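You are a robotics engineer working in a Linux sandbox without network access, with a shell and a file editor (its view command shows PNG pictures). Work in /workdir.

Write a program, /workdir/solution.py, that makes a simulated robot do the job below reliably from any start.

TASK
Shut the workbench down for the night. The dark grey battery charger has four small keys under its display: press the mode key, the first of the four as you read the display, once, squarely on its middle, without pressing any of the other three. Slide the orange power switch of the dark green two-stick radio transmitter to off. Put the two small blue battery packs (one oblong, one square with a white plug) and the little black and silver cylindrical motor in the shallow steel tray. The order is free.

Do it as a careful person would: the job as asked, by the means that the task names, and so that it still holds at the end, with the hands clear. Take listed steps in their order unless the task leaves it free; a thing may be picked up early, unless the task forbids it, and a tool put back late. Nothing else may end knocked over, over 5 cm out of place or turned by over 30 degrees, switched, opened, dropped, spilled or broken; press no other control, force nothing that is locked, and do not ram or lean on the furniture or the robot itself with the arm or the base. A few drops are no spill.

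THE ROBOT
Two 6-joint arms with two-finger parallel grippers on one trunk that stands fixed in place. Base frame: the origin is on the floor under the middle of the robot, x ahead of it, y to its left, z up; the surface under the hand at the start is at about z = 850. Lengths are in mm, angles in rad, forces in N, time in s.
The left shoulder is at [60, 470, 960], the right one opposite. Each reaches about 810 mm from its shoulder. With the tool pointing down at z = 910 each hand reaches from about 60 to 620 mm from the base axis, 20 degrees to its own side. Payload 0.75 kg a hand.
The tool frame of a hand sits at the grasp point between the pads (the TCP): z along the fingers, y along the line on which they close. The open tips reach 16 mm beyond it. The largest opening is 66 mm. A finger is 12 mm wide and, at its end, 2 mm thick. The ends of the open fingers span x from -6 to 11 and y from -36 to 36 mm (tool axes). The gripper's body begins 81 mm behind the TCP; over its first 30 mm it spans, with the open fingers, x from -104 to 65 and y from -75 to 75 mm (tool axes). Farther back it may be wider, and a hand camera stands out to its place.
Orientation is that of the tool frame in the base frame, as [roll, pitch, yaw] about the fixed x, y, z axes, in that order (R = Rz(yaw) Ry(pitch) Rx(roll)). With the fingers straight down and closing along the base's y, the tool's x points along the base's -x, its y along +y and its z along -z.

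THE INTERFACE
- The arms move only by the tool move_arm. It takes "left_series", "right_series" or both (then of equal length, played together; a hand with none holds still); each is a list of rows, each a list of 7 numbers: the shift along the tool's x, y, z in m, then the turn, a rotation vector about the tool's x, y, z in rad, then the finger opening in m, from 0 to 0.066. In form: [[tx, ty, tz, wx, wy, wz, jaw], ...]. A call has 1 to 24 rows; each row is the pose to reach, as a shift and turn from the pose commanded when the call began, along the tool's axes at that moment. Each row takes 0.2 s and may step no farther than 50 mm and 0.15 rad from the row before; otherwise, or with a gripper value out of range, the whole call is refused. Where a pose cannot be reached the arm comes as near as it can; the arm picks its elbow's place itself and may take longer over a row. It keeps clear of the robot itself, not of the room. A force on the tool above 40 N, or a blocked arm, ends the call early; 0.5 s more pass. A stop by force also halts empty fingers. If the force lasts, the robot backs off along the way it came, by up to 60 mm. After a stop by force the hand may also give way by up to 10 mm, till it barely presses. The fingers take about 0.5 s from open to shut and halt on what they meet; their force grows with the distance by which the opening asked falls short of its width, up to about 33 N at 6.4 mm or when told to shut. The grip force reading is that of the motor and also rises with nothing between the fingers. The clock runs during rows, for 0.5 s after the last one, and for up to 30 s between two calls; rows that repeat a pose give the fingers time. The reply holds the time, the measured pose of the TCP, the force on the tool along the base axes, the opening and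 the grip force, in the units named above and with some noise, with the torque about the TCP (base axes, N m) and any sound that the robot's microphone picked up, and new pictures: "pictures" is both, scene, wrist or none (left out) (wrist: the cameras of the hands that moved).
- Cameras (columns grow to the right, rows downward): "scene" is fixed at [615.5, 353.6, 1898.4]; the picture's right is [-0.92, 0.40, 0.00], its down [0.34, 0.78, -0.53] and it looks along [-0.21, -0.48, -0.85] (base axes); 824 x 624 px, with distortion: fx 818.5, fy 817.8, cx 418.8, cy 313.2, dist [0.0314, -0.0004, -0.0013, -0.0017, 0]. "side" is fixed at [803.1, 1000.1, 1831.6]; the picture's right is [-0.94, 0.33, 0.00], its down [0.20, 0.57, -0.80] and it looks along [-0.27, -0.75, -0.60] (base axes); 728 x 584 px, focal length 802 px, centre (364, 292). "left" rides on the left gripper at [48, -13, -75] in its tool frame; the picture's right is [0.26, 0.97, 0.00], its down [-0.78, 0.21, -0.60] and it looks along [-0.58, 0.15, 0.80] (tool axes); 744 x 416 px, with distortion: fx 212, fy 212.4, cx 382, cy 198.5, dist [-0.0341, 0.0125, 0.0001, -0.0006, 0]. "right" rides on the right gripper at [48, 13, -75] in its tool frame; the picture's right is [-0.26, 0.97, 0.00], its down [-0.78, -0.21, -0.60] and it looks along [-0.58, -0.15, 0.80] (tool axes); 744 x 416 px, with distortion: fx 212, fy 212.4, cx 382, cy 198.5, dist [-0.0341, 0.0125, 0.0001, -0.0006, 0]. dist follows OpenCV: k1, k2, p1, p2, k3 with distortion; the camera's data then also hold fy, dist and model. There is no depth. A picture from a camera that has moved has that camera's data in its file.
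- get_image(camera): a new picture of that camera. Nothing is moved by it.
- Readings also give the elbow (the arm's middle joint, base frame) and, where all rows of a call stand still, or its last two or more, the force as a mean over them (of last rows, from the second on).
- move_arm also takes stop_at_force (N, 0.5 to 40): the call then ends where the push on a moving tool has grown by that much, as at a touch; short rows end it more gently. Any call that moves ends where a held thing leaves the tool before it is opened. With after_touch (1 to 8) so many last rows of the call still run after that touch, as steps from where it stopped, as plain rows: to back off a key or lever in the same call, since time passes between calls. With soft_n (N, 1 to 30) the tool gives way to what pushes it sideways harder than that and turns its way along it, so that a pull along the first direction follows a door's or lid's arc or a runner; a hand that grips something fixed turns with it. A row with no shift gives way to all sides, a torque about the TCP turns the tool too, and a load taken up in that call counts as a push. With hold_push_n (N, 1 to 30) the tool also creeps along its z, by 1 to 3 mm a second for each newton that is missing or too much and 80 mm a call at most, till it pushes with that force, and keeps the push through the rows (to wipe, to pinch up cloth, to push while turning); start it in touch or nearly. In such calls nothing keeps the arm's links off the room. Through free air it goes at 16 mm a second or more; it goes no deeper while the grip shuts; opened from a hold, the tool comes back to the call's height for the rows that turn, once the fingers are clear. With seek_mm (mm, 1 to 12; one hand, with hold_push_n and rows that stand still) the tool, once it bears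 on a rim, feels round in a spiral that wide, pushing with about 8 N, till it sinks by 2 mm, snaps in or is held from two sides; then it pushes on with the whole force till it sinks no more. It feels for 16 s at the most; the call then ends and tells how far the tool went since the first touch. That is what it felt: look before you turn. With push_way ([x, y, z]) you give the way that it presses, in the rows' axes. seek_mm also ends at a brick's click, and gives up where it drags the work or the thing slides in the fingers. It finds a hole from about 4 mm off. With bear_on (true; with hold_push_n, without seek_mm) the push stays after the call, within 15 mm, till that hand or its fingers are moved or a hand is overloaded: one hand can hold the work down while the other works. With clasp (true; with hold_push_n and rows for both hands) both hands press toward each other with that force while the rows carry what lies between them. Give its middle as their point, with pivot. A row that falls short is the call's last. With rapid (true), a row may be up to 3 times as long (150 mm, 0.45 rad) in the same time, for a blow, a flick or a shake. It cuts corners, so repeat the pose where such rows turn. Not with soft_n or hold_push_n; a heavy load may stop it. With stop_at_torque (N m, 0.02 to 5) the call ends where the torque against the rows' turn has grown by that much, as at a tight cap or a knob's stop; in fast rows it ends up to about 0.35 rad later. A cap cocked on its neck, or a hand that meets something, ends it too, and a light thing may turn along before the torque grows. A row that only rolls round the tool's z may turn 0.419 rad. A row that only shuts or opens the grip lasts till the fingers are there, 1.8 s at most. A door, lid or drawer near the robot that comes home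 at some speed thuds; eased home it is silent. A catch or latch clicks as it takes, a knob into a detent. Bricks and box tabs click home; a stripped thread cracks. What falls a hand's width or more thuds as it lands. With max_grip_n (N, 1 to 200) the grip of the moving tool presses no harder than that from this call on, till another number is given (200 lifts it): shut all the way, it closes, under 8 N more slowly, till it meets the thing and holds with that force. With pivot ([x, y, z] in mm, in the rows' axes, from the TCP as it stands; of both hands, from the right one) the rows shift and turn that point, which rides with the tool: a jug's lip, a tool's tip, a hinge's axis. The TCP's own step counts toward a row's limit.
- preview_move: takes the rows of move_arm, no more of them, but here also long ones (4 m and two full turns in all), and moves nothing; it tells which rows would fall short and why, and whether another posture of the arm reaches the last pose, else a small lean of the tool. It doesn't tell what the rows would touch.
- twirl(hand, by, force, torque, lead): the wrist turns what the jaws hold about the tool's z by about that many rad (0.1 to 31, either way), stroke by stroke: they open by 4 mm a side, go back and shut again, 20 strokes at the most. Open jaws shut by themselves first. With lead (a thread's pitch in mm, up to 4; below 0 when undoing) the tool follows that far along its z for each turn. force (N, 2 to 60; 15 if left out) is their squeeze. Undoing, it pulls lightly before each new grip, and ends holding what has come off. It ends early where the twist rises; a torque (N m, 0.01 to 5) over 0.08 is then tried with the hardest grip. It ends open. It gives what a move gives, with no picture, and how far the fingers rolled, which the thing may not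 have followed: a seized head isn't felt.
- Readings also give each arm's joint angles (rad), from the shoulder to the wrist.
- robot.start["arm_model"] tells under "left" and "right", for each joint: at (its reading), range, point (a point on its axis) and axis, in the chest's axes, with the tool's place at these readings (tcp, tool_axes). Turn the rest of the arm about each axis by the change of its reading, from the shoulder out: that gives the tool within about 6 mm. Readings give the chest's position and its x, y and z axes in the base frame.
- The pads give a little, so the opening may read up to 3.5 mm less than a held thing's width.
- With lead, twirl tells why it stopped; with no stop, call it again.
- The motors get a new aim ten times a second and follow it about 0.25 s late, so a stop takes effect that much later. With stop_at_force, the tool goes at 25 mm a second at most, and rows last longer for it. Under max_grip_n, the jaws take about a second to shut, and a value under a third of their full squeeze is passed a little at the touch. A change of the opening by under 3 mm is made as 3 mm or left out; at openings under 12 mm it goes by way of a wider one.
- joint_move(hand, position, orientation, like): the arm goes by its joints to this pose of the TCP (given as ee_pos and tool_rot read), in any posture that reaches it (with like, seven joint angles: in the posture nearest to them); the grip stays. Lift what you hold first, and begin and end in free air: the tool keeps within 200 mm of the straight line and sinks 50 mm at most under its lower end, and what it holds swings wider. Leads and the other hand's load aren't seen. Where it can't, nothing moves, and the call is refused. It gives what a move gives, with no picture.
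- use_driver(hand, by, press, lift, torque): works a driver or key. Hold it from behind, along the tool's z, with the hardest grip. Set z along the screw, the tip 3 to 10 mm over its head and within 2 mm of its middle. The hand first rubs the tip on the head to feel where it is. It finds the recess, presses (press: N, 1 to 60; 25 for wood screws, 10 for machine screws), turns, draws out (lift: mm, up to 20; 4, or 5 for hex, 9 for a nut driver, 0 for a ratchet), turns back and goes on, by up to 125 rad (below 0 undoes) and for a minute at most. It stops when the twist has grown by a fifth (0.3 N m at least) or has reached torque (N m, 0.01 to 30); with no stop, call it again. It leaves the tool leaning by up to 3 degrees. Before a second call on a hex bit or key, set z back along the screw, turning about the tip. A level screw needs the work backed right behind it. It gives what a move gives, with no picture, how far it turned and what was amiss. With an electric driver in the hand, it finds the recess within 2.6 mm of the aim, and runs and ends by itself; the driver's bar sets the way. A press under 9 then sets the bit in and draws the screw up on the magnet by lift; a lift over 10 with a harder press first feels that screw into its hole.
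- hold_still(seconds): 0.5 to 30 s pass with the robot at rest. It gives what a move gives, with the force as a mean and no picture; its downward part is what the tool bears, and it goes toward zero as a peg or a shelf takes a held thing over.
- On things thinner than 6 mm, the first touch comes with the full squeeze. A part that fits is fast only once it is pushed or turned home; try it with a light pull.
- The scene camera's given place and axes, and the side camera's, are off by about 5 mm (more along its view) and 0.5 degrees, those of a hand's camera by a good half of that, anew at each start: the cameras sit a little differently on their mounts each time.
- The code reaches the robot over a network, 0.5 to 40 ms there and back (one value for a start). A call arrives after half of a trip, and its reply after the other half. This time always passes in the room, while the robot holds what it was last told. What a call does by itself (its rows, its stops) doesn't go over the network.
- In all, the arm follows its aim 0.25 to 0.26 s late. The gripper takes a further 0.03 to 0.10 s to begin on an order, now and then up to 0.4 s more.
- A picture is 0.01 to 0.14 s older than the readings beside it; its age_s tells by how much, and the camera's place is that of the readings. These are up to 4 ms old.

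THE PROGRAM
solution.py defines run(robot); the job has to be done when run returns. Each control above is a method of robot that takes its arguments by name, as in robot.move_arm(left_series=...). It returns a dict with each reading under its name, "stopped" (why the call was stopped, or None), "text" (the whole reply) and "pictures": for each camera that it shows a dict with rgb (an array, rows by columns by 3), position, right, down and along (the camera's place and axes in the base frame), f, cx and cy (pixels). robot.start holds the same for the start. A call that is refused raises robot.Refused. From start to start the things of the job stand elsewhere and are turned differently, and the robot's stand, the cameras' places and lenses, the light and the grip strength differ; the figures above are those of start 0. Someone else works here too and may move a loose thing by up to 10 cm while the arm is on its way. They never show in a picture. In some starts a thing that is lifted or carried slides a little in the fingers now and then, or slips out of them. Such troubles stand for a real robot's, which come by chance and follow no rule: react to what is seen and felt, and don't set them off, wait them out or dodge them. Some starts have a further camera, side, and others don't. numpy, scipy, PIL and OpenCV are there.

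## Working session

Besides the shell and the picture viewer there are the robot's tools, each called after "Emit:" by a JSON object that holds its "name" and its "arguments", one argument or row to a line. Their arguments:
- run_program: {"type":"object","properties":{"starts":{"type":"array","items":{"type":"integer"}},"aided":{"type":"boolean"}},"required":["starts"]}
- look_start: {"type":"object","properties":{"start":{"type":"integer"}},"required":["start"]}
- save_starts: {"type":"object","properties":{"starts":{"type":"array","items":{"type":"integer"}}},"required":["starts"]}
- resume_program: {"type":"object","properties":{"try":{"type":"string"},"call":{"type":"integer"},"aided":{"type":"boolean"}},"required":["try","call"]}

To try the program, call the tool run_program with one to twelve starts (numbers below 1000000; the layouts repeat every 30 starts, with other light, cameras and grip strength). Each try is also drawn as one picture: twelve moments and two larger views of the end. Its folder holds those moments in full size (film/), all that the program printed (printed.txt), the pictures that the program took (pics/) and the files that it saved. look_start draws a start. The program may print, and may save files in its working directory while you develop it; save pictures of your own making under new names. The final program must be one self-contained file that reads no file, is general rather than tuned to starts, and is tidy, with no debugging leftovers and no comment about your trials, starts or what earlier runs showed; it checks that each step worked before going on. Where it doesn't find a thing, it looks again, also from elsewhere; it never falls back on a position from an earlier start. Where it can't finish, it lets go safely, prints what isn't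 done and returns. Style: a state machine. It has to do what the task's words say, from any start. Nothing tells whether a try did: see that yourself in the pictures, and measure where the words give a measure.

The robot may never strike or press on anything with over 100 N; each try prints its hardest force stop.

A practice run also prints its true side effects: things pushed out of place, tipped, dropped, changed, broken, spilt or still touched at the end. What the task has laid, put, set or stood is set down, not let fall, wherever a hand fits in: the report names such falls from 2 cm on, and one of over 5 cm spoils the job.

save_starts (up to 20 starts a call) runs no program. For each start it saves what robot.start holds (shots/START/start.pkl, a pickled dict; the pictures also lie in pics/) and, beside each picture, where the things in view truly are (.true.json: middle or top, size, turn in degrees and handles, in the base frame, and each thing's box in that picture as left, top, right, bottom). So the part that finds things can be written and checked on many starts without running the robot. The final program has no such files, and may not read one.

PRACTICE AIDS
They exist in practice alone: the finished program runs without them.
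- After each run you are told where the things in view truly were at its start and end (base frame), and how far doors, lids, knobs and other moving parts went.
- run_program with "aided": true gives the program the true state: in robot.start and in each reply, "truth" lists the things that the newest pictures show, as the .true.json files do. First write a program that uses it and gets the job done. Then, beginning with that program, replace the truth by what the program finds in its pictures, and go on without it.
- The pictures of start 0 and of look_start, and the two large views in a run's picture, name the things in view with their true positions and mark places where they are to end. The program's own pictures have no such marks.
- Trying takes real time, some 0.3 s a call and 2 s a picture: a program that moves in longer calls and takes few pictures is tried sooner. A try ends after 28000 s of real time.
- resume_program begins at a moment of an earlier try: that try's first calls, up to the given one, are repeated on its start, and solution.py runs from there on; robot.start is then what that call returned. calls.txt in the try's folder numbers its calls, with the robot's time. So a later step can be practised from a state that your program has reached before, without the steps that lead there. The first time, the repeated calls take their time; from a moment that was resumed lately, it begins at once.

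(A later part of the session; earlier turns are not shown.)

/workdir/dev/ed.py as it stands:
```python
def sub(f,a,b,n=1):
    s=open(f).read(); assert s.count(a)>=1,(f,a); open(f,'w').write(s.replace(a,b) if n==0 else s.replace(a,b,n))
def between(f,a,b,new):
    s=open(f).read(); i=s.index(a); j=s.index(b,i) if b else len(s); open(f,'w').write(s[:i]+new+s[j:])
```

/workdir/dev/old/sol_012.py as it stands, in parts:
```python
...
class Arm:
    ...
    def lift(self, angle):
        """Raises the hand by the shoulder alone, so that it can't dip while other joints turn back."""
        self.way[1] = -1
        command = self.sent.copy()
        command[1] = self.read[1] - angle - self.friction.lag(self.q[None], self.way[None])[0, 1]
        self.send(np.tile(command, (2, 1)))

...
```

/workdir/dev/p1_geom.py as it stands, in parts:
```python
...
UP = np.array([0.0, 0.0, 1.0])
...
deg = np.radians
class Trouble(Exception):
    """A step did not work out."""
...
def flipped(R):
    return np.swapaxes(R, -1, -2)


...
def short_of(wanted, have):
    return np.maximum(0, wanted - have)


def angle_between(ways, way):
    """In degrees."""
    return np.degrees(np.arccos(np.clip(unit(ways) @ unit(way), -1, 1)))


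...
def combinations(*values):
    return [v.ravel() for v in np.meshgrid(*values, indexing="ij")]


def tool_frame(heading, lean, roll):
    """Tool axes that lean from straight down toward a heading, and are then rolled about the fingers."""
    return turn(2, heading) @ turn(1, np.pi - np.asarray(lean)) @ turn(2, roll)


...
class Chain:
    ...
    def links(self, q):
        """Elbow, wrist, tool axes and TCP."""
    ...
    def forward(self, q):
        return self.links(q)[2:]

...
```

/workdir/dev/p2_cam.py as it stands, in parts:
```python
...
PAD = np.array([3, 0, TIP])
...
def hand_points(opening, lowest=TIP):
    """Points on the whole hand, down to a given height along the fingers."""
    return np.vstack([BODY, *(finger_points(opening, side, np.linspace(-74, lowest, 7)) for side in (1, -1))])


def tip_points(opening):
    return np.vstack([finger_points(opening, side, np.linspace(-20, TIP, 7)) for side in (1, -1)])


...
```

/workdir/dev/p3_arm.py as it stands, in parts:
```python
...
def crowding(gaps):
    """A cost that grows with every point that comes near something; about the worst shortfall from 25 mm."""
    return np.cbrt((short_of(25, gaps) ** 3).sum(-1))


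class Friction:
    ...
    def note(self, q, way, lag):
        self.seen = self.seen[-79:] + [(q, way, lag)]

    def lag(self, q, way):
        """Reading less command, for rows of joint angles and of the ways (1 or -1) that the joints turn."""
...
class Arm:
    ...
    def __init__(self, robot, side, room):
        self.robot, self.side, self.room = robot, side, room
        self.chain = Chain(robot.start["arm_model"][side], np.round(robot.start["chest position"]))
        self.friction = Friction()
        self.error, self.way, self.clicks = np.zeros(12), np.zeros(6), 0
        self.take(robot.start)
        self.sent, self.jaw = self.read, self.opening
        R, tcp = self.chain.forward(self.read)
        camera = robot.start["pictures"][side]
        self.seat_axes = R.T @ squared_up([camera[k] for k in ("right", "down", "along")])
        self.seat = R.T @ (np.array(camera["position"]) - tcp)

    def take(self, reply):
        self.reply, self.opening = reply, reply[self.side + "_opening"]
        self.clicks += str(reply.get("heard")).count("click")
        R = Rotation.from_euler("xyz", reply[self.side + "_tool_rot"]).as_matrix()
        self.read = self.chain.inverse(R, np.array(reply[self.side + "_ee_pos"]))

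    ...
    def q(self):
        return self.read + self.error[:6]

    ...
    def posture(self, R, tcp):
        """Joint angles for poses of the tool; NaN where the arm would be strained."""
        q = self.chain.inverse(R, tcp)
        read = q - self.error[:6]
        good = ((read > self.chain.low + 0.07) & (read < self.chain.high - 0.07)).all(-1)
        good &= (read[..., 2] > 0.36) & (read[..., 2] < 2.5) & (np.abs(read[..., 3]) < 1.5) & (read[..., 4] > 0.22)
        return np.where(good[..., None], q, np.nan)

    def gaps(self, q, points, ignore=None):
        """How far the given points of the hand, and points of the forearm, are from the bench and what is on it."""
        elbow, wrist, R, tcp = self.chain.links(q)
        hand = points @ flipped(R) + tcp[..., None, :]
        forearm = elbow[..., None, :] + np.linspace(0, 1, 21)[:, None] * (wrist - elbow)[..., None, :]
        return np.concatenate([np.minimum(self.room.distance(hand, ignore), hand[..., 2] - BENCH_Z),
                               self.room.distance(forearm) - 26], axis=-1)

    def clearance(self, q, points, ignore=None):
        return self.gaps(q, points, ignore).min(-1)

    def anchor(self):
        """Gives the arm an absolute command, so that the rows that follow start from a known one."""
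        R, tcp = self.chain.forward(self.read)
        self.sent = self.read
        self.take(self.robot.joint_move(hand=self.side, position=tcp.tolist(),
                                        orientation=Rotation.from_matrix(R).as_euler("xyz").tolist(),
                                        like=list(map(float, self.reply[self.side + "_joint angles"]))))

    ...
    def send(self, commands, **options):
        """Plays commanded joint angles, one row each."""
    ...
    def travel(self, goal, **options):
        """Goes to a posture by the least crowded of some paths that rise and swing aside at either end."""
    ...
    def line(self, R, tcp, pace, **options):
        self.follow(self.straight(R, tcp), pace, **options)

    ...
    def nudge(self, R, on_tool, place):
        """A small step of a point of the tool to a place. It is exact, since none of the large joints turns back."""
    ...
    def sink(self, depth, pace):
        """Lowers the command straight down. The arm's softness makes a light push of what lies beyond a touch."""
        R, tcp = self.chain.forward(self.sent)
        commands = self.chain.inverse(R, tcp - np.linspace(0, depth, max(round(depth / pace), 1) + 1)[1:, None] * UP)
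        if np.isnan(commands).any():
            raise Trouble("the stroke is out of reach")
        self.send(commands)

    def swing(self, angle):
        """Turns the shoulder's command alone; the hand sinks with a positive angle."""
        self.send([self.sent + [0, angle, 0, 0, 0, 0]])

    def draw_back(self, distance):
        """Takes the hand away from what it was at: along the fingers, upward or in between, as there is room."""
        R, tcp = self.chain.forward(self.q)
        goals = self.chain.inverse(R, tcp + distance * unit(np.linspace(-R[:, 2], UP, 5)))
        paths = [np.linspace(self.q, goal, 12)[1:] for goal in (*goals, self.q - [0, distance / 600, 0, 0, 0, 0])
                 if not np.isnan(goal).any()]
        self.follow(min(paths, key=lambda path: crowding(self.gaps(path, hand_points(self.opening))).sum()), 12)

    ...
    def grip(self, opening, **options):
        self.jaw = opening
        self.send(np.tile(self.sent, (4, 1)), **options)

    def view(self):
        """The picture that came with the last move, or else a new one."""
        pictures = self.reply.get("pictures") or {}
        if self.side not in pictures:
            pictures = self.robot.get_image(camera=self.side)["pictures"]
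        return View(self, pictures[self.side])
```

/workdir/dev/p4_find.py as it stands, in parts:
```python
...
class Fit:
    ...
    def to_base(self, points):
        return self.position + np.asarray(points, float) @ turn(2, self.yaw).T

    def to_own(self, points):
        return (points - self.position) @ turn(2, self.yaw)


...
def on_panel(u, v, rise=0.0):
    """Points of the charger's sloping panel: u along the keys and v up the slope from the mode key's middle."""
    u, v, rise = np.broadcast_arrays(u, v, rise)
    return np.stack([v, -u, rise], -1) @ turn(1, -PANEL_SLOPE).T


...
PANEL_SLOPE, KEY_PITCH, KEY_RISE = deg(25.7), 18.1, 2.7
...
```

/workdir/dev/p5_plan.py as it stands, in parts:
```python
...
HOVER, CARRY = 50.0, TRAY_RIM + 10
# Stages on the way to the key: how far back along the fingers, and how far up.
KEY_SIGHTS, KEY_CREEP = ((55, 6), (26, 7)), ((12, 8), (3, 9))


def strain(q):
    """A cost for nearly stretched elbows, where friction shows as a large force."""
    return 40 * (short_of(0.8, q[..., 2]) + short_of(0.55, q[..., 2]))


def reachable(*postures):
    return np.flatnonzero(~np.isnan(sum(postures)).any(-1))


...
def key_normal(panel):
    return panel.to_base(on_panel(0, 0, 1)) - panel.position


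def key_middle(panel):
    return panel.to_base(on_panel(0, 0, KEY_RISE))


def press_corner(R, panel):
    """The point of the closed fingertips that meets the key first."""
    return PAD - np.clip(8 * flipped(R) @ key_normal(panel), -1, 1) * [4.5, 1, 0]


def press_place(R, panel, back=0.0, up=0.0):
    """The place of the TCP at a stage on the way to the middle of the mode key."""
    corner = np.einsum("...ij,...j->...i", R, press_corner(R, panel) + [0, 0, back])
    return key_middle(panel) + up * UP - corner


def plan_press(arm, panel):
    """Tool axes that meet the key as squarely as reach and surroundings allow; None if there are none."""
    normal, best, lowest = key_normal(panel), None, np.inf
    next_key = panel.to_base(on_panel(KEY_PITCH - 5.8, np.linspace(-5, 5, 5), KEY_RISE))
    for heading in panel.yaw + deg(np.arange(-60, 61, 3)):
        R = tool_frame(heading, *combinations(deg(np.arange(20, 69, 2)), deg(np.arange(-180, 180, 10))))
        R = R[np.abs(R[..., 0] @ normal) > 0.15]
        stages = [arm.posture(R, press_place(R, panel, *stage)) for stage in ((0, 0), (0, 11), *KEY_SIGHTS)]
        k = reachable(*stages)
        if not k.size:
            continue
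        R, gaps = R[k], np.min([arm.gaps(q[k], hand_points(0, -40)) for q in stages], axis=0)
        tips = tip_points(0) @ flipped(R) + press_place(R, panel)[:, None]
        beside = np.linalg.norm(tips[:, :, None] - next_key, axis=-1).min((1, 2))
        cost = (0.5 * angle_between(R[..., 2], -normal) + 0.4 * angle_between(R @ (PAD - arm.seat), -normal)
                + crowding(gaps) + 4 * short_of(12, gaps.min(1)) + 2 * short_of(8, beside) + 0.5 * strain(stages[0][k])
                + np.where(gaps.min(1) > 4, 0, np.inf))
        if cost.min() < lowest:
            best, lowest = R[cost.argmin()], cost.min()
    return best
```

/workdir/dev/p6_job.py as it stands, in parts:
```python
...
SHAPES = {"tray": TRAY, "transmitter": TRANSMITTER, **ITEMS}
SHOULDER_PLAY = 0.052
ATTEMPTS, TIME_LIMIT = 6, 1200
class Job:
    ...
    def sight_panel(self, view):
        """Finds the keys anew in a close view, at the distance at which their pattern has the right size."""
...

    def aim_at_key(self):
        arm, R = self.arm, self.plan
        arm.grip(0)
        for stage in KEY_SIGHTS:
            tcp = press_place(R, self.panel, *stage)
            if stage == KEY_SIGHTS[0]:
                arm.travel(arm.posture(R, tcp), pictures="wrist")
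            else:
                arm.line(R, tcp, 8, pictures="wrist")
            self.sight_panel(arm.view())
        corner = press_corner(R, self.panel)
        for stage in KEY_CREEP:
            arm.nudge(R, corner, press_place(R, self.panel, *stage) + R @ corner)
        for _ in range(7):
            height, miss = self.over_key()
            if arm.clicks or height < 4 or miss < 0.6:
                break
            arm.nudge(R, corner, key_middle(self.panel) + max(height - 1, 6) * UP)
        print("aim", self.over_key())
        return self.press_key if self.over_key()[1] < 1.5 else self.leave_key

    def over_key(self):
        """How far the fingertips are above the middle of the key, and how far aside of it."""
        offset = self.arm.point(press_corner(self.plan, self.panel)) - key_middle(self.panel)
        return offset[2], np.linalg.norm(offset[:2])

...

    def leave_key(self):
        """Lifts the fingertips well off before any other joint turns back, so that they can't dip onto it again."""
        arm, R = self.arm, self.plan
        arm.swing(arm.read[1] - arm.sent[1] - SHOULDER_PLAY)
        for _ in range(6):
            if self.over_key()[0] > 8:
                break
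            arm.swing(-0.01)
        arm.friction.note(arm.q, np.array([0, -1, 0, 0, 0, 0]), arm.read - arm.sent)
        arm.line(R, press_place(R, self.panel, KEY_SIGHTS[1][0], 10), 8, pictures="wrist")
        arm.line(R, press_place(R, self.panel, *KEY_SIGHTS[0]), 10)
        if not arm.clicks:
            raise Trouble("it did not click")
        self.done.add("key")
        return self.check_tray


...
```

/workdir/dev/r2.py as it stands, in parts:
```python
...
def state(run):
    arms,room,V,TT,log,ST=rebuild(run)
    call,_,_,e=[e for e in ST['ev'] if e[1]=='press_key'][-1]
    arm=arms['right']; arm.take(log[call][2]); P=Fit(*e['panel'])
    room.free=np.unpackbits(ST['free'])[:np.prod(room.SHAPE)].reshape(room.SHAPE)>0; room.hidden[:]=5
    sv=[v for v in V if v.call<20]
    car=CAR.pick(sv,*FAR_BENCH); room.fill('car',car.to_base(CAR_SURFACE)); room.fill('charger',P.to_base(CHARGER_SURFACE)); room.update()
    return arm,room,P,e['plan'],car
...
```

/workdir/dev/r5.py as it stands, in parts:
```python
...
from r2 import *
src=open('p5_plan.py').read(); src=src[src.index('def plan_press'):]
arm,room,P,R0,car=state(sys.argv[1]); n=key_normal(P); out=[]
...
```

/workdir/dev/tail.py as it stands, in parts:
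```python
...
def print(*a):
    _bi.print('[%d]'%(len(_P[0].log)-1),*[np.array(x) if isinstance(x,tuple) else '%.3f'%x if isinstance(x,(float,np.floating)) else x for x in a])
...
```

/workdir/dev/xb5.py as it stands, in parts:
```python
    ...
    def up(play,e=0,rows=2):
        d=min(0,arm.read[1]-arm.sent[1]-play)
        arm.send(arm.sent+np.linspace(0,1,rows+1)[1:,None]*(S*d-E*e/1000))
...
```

Emit:
{"name": "resume_program", "arguments": {
  "try": "041_start27",
  "call": 31,
  "aided": true
}}

```text
start 27: the program ran to its end; ended at 1230 s after 922 calls; force stops 35, the hardest at 40 N; side effects: none; picture: runs/049_start27/film.png
truly, at the start (base frame, mm): charger mode key middle [759.0, -312.0, 883.0], slid to -0.0 (shut 0.0, open 1.0); radio power switch middle [406.0, 182.0, 892.0], slid to 10.0 (shut 0.0, open 10.0); flat battery pack middle [290.0, -219.0, 856.0], turned -25.0 degrees; steel parts tray top [420.0, -48.0, 852.0], turned -90.0 degrees; small battery pack middle [280.0, 6.0, 855.0], turned 165.0 degrees; brushless motor middle [348.0, -117.0, 858.0], turned -148.0 degrees; charger minus key middle [761.0, -330.0, 883.0], slid to -0.0 (shut 0.0, open 1.0); charger plus key middle [764.0, -348.0, 883.0], slid to -0.0 (shut 0.0, open 1.0); charger start key middle [766.0, -365.0, 883.0], slid to -0.0 (shut 0.0, open 1.0); steering stick middle [434.0, 136.0, 913.0], turned to 0.0 degrees (shut 0.0, open 25.0); throttle stick middle [434.0, 228.0, 913.0], turned to -0.0 degrees (shut 0.0, open 25.0); radio transmitter middle [434.0, 182.0, 869.0], turned -90.0 degrees; steel parts tray middle [420.0, -48.0, 860.0], turned -90.0 degrees; front left wheel middle [581.0, -482.0, 938.0], turned to -0.0 degrees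 (shut 0.0, open 360.0); cleaning brush middle [580.0, 252.0, 867.0], turned -10.0 degrees; steering tie rod middle [566.0, -432.0, 957.0], turned to -0.0 degrees (shut 0.0, open 30.0)
truly, at the end (base frame, mm): charger mode key middle [760.0, -306.0, 883.0], slid to -0.0 (shut 0.0, open 1.0); radio power switch middle [406.0, 182.0, 892.0], slid to 10.0 (shut 0.0, open 10.0); flat battery pack middle [290.0, -219.0, 856.0], turned -25.0 degrees; steel parts tray top [420.0, -48.0, 852.0], turned -90.0 degrees; small battery pack middle [280.0, 6.0, 855.0], turned 165.0 degrees; brushless motor middle [348.0, -117.0, 858.0], turned -148.0 degrees; charger minus key middle [761.0, -324.0, 883.0], slid to -0.0 (shut 0.0, open 1.0); charger plus key middle [763.0, -341.0, 883.0], slid to -0.0 (shut 0.0, open 1.0); charger start key middle [765.0, -359.0, 883.0], slid to -0.0 (shut 0.0, open 1.0); battery charger middle [806.0, -328.0, 881.0], turned 146.0 degrees; rear right wheel middle [736.0, -380.0, 966.0], turned to -0.0 degrees (shut 0.0, open 360.0); cream pack plug middle [690.0, -358.0, 1009.0], turned 96.0 degrees; pack wire middle [829.0, -231.0, 884.0]; battery strap middle [675.0, -368.0, 1003.0], turned to 180.0 degrees (shut 0.0, open 180.0); pack wire middle [834.0, -229.0, 880.0]; large battery pack middle [790.0, -189.0, 863.0], turned 118.0 degrees
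truly, parts that move: charger mode key slides from 0 (shut) to 1 (open) mm: -0 at the start, -0 to 1.2 on the way, -0 at the end; radio power switch slides from 0 (shut) to 10 (open) mm: 10 at the start, 10 to 10 on the way, 10 at the end; charger minus key slides from 0 (shut) to 1 (open) mm: -0 at the start, -0 to -0 on the way, -0 at the end; charger plus key slides from 0 (shut) to 1 (open) mm: -0 at the start, -0 to -0 on the way, -0 at the end; charger start key slides from 0 (shut) to 1 (open) mm: -0 at the start, -0 to -0 on the way, -0 at the end; steering stick turns from 0 (shut) to 25 (open) degrees: 0 at the start, 0 to 0 on the way, 0 at the end; throttle stick turns from 0 (shut) to 25 (open) degrees: -0 at the start, -0 to -0 on the way, -0 at the end; front left wheel turns from 0 (shut) to 360 (open) degrees: -0 at the start, -0 to -0 on the way, -0 at the end
[ 0.44 -0.39  0.55 -0.95  0.96 -0.24] [ 0.25 -0.55 -0.8 ]
L e20r4 {'0b': 3, '0': 12, '0c': 2} [13.4 14.5 19.8  3.3] [3.2 7.4 9.  2. ]
p {'1': 78, 'x4': 2, 'x5': 1, '1/': 6, 'x0': 2, '1(2)': 1} [ 1.1  0.  -1.6] [0.7 0.2 0.3]
L e20 {'0b': 4, '0': 11, '0c': 1} [14.9 14.1 17.4  3.1] [3.9 5.9 8.7 1.6]
L e35 {'5c': 1, '0': 14} [13.   9.1 12.9  7.3] [4.2 2.2 8.7 2. ]
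L e35r4 {'1c': 1, '0c': 1, '0': 16, '2': 1, '1': 1} [12.4 12.2 14.   8.7] [3.6 7.1 7.9 2.9]
L e0 {'0b': 10, '2a': 1, '0': 5, '1a': 1, '1b': 1, '1': 1} [12.  21.  24.   0.1] [ 2.1 10.1  7.1  0.5]
```

```bash
cd /workdir/dev; cat > r6.py <<'E'
from r2 import *
for run in sys.argv[1:]:
    arm,room,P,R0,car=state(run); n=key_normal(P); print(run,P,car)
    H,L,RO=combinations(deg(np.arange(-30,40,2)),deg(np.arange(44,81,2)),deg(np.arange(-180,180,10)))
    R=tool_frame(H,L,RO); st=[arm.posture(R,press_place(R,P,*s)) for s in ((0,0),(0,16),(26,10),(55,6))]; k=reachable(*st)
    k=k[(np.abs(n@R[k])[:,1]>0.4)&(np.abs(n@R[k])[:,0]>0.15)]
    G=np.array([arm.gaps(q[k],hand_points(0,-40)) for q in st]); g=G.min((0,2)); b=st[0][k,2]; hp=hand_points(0,-40)
    for lo in (0.4,0.5,0.6,0.7,0.8):
        m=np.flatnonzero(b>lo)
        if not m.size: continue
        i=m[g[m].argmax()]; s,p=np.unravel_index(G[:,i].argmin(),G[:,i].shape); q=st[s][k[i]]; e,w,Rr,t=arm.chain.links(q)
        X=t+Rr@hp[p] if p<len(hp) else e+(p-len(hp))/20*(w-e)
        print(' bend %.2f gap %.0f'%(b[i],g[i]),G[:,i].min(1).round(),'hlr',np.degrees([H[k[i]],L[k[i]],RO[k[i]]]).round(),'ang %.0f'%angle_between(R[k[i],:,2],-n),(n@R[k[i]]*100).round(),hp[p].round() if p<len(hp) else 'fore%d'%(p-len(hp)),'car',car.to_own(X).round())
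E
python r6.py 040_start22 040_start23 040_start24 040_start27; ls /workdir/runs/047_start22/film | head -20
```

```text
040_start22 [ 758.3 -205.9  882. ] 9 0.33 [ 655.5 -325.5  952. ] 1 0.44
 bend 0.46 gap 12 [13. 12. 15. 12.] hlr [ -10.   62. -100.] ang 38 [ 24. -57. -79.] [ 64.  23. -82.] car [-47.  77.   1.]
 bend 0.51 gap 8 [12. 10.  9.  8.] hlr [  -8.   62. -110.] ang 38 [ 32. -52. -79.] [ 64.  23. -92.] car [-49.  72.  16.]
 bend 0.63 gap 6 [ 7. 10. 11.  6.] hlr [  -6.   66. -120.] ang 41 [ 42. -51. -75.] [ 64.  23. -92.] car [-47.  68.  17.]
 bend 0.70 gap 1 [1. 3. 2. 2.] hlr [   0.   64. -120.] ang 39 [ 37. -50. -78.] [ 64.  23. -82.] car [ 20.  51. -12.]
 bend 0.81 gap -28 [-28. -16. -12. -12.] hlr [ 32.  64. -60.] ang 41 [-46. -47. -75.] fore20 car [-64.  24.  31.]
040_start23 [ 810.1 -315.4  880.6] 9 0.32 [ 707.  -434.5  952. ] 1 0.43
 bend 0.42 gap 12 [12. 13. 16. 13.] hlr [ -10.   62. -100.] ang 38 [ 24. -57. -79.] [-19.  75. -81.] car [-15. 145. -90.]
 bend 0.51 gap 10 [10. 10. 10. 10.] hlr [  -8.   64. -120.] ang 40 [ 42. -48. -77.] [ 64. -23. -82.] car [10. 87. 44.]
 bend 0.61 gap 2 [ 6.  7. 11.  2.] hlr [  -4.   66. -120.] ang 41 [ 41. -52. -75.] [ 64.  23. -92.] car [-45.  62.  16.]
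040_start24 [ 762.3 -255.3  879.1] 9 0.25 [ 660.5 -376.5  952. ] 1 0.38
 bend 0.40 gap 19 [19. 19. 20. 25.] hlr [ -18.   58. -100.] ang 36 [ 29. -52. -80.] [-19.  75. -81.] car [-12. 163. -83.]
 bend 0.53 gap 16 [17. 17. 16. 22.] hlr [ -14.   58. -100.] ang 35 [ 26. -51. -82.] [ 64. -23. -82.] car [ 3. 83. 35.]
 bend 0.61 gap 14 [14. 18. 18. 17.] hlr [ -12.   60. -100.] ang 37 [ 26. -54. -80.] [-19.  75. -81.] car [-16. 151. -88.]
 bend 0.72 gap 10 [10. 12. 12. 10.] hlr [  -8.   62. -110.] ang 38 [ 33. -52. -79.] [ 64.  23. -92.] car [-50.  73.  14.]
 bend 0.81 gap 4 [8. 6. 4. 5.] hlr [  -4.   64. -130.] ang 39 [ 48. -41. -77.] [ 64. -23. -92.] car [ 6. 93. 53.]
040_start27 [ 760.4 -313.4  881.7] 7 0.22 [ 656.  -430.5  952. ] 2 0.39
 bend 0.45 gap 21 [23. 21. 32. 40.] hlr [-28.  58. -90.] ang 39 [ 25. -57. -78.] [ 33. -55. -95.] car [ 33. 116.  54.]
 bend 0.52 gap 19 [23. 19. 29. 38.] hlr [-26.  58. -90.] ang 38 [ 23. -57. -79.] [ 33. -55. -95.] car [ 33. 113.  54.]
 bend 0.61 gap 18 [19. 18. 28. 41.] hlr [-24.  60. -90.] ang 39 [ 22. -59. -77.] [ 33. -55. -95.] car [ 30. 112.  52.]
 bend 0.74 gap 17 [17. 18. 20. 26.] hlr [ -18.   60. -100.] ang 38 [ 28. -54. -79.] [-19.  75. -81.] car [ -7. 159. -85.]
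 bend 0.81 gap 14 [15. 14. 16. 20.] hlr [ -14.   60. -100.] ang 37 [ 25. -54. -80.] [ 33. -55. -95.] car [ 37. 108.  57.]
00_275s.png
01_323s.png
02_378s.png
03_441s.png
04_517s.png
05_605s.png
06_746s.png
07_871s.png
08_1017s.png
09_1187s.png
10_1388s.png
11_1567s.png
```

```bash
cd /workdir/dev; python - <<'E'
from ed import *
sub('p5_plan.py','''# Stages on the way to the key: how far back along the fingers, and how far up.
KEY_SIGHTS, KEY_CREEP = ((55, 6), (26, 7)), ((12, 8), (3, 9))
''','''# The hand comes and goes this high over the key, since a stop by force lets it sink.
KEY_HEADROOM = 16.0
# Stages on the way to the key, in mm back along the fingers.
KEY_SIGHTS, KEY_CREEP = (50, 22), (10, 2)
''')
sub('p5_plan.py','def press_place(R, panel, back=0.0, up=0.0):','def press_place(R, panel, back=0.0, up=KEY_HEADROOM):')
between('p5_plan.py','def plan_press',None,'''def plan_press(arm, panel):
    """Tool axes that meet the key as squarely as reach and surroundings allow; None if there are none.

    The hand leans, and it bounces least on the key if it does so along the line on which the fingers close.
    """
    normal, best, lowest = key_normal(panel), None, np.inf
    next_key = panel.to_base(on_panel(KEY_PITCH - 5.8, np.linspace(-5, 5, 5), KEY_RISE))
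    for heading in panel.yaw + deg(np.arange(-60, 61, 3)):
        R = tool_frame(heading, *combinations(deg(np.arange(20, 69, 2)), deg(np.arange(-180, 180, 10))))
        R = R[np.abs(R[..., 0] @ normal) > 0.15]
        pressed = press_place(R, panel, up=0)
        stages = [arm.posture(R, tcp) for tcp in (*(press_place(R, panel, back) for back in (0, *KEY_SIGHTS)), pressed)]
        k = reachable(*stages)
        if not k.size:
            continue
        R, gaps = R[k], np.min([arm.gaps(q[k], hand_points(0, -40)) for q in stages], axis=0)
        tips = tip_points(0) @ flipped(R) + pressed[k, None]
        beside = np.linalg.norm(tips[:, :, None] - next_key, axis=-1).min((1, 2))
        cost = (0.5 * angle_between(R[..., 2], -normal) + 60 * short_of(0.52, np.abs(R[..., 1] @ normal))
                + crowding(gaps) + 4 * short_of(12, gaps.min(1)) + 2 * short_of(8, beside) + 2 * strain(stages[0][k])
                + np.where(gaps.min(1) > 4, 0, np.inf))
        if cost.min() < lowest:
            best, lowest = R[cost.argmin()], cost.min()
    return best
''')
between('p6_job.py','    def aim_at_key','    def over_key','''    def aim_at_key(self):
        arm, R = self.arm, self.plan
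        arm.grip(0)
        for back in KEY_SIGHTS:
            tcp = press_place(R, self.panel, back)
            if back == KEY_SIGHTS[0]:
                arm.travel(arm.posture(R, tcp), pictures="wrist")
            else:
                arm.line(R, tcp, 6, pictures="wrist")
            self.sight_panel(arm.view())
        corner = press_corner(R, self.panel)
        for back in KEY_CREEP:
            arm.nudge(R, corner, press_place(R, self.panel, back) + R @ corner)
        for _ in range(8):
            height, miss = self.over_key()
            if arm.clicks or height < 4 or (height < 9 and miss < 0.6):
                break
            arm.nudge(R, corner, key_middle(self.panel) + max(0.7 * height, 6) * UP)
        print("aim", self.over_key(), arm.q * 100, key_normal(self.panel) @ R * 100)
        return self.press_key if self.over_key()[1] < 1.5 else self.leave_key

''')
between('p6_job.py','    def leave_key','        if not arm.clicks:\n            raise Trouble("it did not click")','''    def leave_key(self):
        """Lifts the fingertips off in one go, through the play of shoulder and elbow, before drawing back."""
        arm, R = self.arm, self.plan
        arm.lift(arm.sent[1] - arm.read[1] + SHOULDER_PLAY, ELBOW_PLAY, rows=2)
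        print("left", self.over_key())
        for _ in range(6):
            if self.over_key()[0] > KEY_HEADROOM - 3:
                break
            arm.lift(0.008, 0.004)
        arm.friction.note(arm.q, np.array([0, -1, 0, 0, 0, 0]), arm.read - arm.sent)
        arm.line(R, press_place(R, self.panel, KEY_SIGHTS[-1]), 5)
        arm.line(R, press_place(R, self.panel, KEY_SIGHTS[0]), 8)
''')
sub('p6_job.py','SHOULDER_PLAY = 0.052','SHOULDER_PLAY, ELBOW_PLAY = 0.065, 0.035')
between('p3_arm.py','    def swing(','    def draw_back','''    def lift(self, shoulder, elbow, rows=1):
        """Raises the hand by turning the commands of these two joints alone."""
        self.send(self.sent - np.linspace(0, 1, rows + 1)[1:, None] * [0, shoulder, elbow, 0, 0, 0])

''')
sub('p3_arm.py','''        R, tcp = self.chain.forward(self.read)
        self.sent = self.read
        self.take(self.robot.joint_move''','''        self.sent = self.read - self.friction.lag(self.q[None], np.zeros((1, 6)))[0] * [0, 1, 0, 0, 0, 0]
        R, tcp = self.chain.forward(self.sent)
        self.take(self.robot.joint_move''')
sub('p3_arm.py','"""Gives the arm an absolute command, so that the rows that follow start from a known one."""','"""Gives the arm an absolute command that holds it where it is, for the rows that follow to start from."""')
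E
cat > r4.py <<'E'
from r2 import *
for run in sys.argv[1:]:
    arm,room,P,R0,car=state(run); n=key_normal(P); t=time.time()
    R=plan_press(arm,P); q=arm.posture(R,press_place(R,P))
    g=min(arm.clearance(arm.posture(R,press_place(R,P,*s)),hand_points(0,-40)) for s in ((0,0),(0,16),(22,16),(50,16)))
    print(run,np.round(q,2).tolist(),'gap %.0f angle %.0f cam %.0f'%(g,angle_between(R[:,2],-n),angle_between(R@(PAD-arm.seat),-n)),np.round(n@R,2).tolist(),'%.1fs'%(time.time()-t))
E
python r4.py 040_start22 040_start23 040_start24 040_start26 040_start27 020_start5; ./mk
```

```text
040_start22 [0.53, -0.32, 0.51, -1.09, 0.69, -0.6] gap 9 angle 40 cam 40 [0.34, -0.55, -0.77] 0.9s
040_start23 [0.32, -0.28, 0.42, -0.86, 0.57, -0.73] gap 10 angle 38 cam 44 [0.24, -0.57, -0.79] 0.5s
040_start24 [0.45, -0.38, 0.61, -1.01, 0.67, -0.49] gap 14 angle 37 cam 42 [0.25, -0.54, -0.8] 1.4s
040_start26 [0.51, -0.32, 0.49, -1.02, 0.72, -0.49] gap 11 angle 38 cam 44 [0.24, -0.57, -0.79] 1.0s
040_start27 [0.39, -0.46, 0.77, -1.17, 0.66, -0.29] gap 13 angle 39 cam 42 [0.28, -0.57, -0.77] 1.8s
020_start5 [0.38, -0.47, 0.8, -1.18, 0.61, -0.3] gap 13 angle 39 cam 42 [0.26, -0.57, -0.78] 1.8s
```

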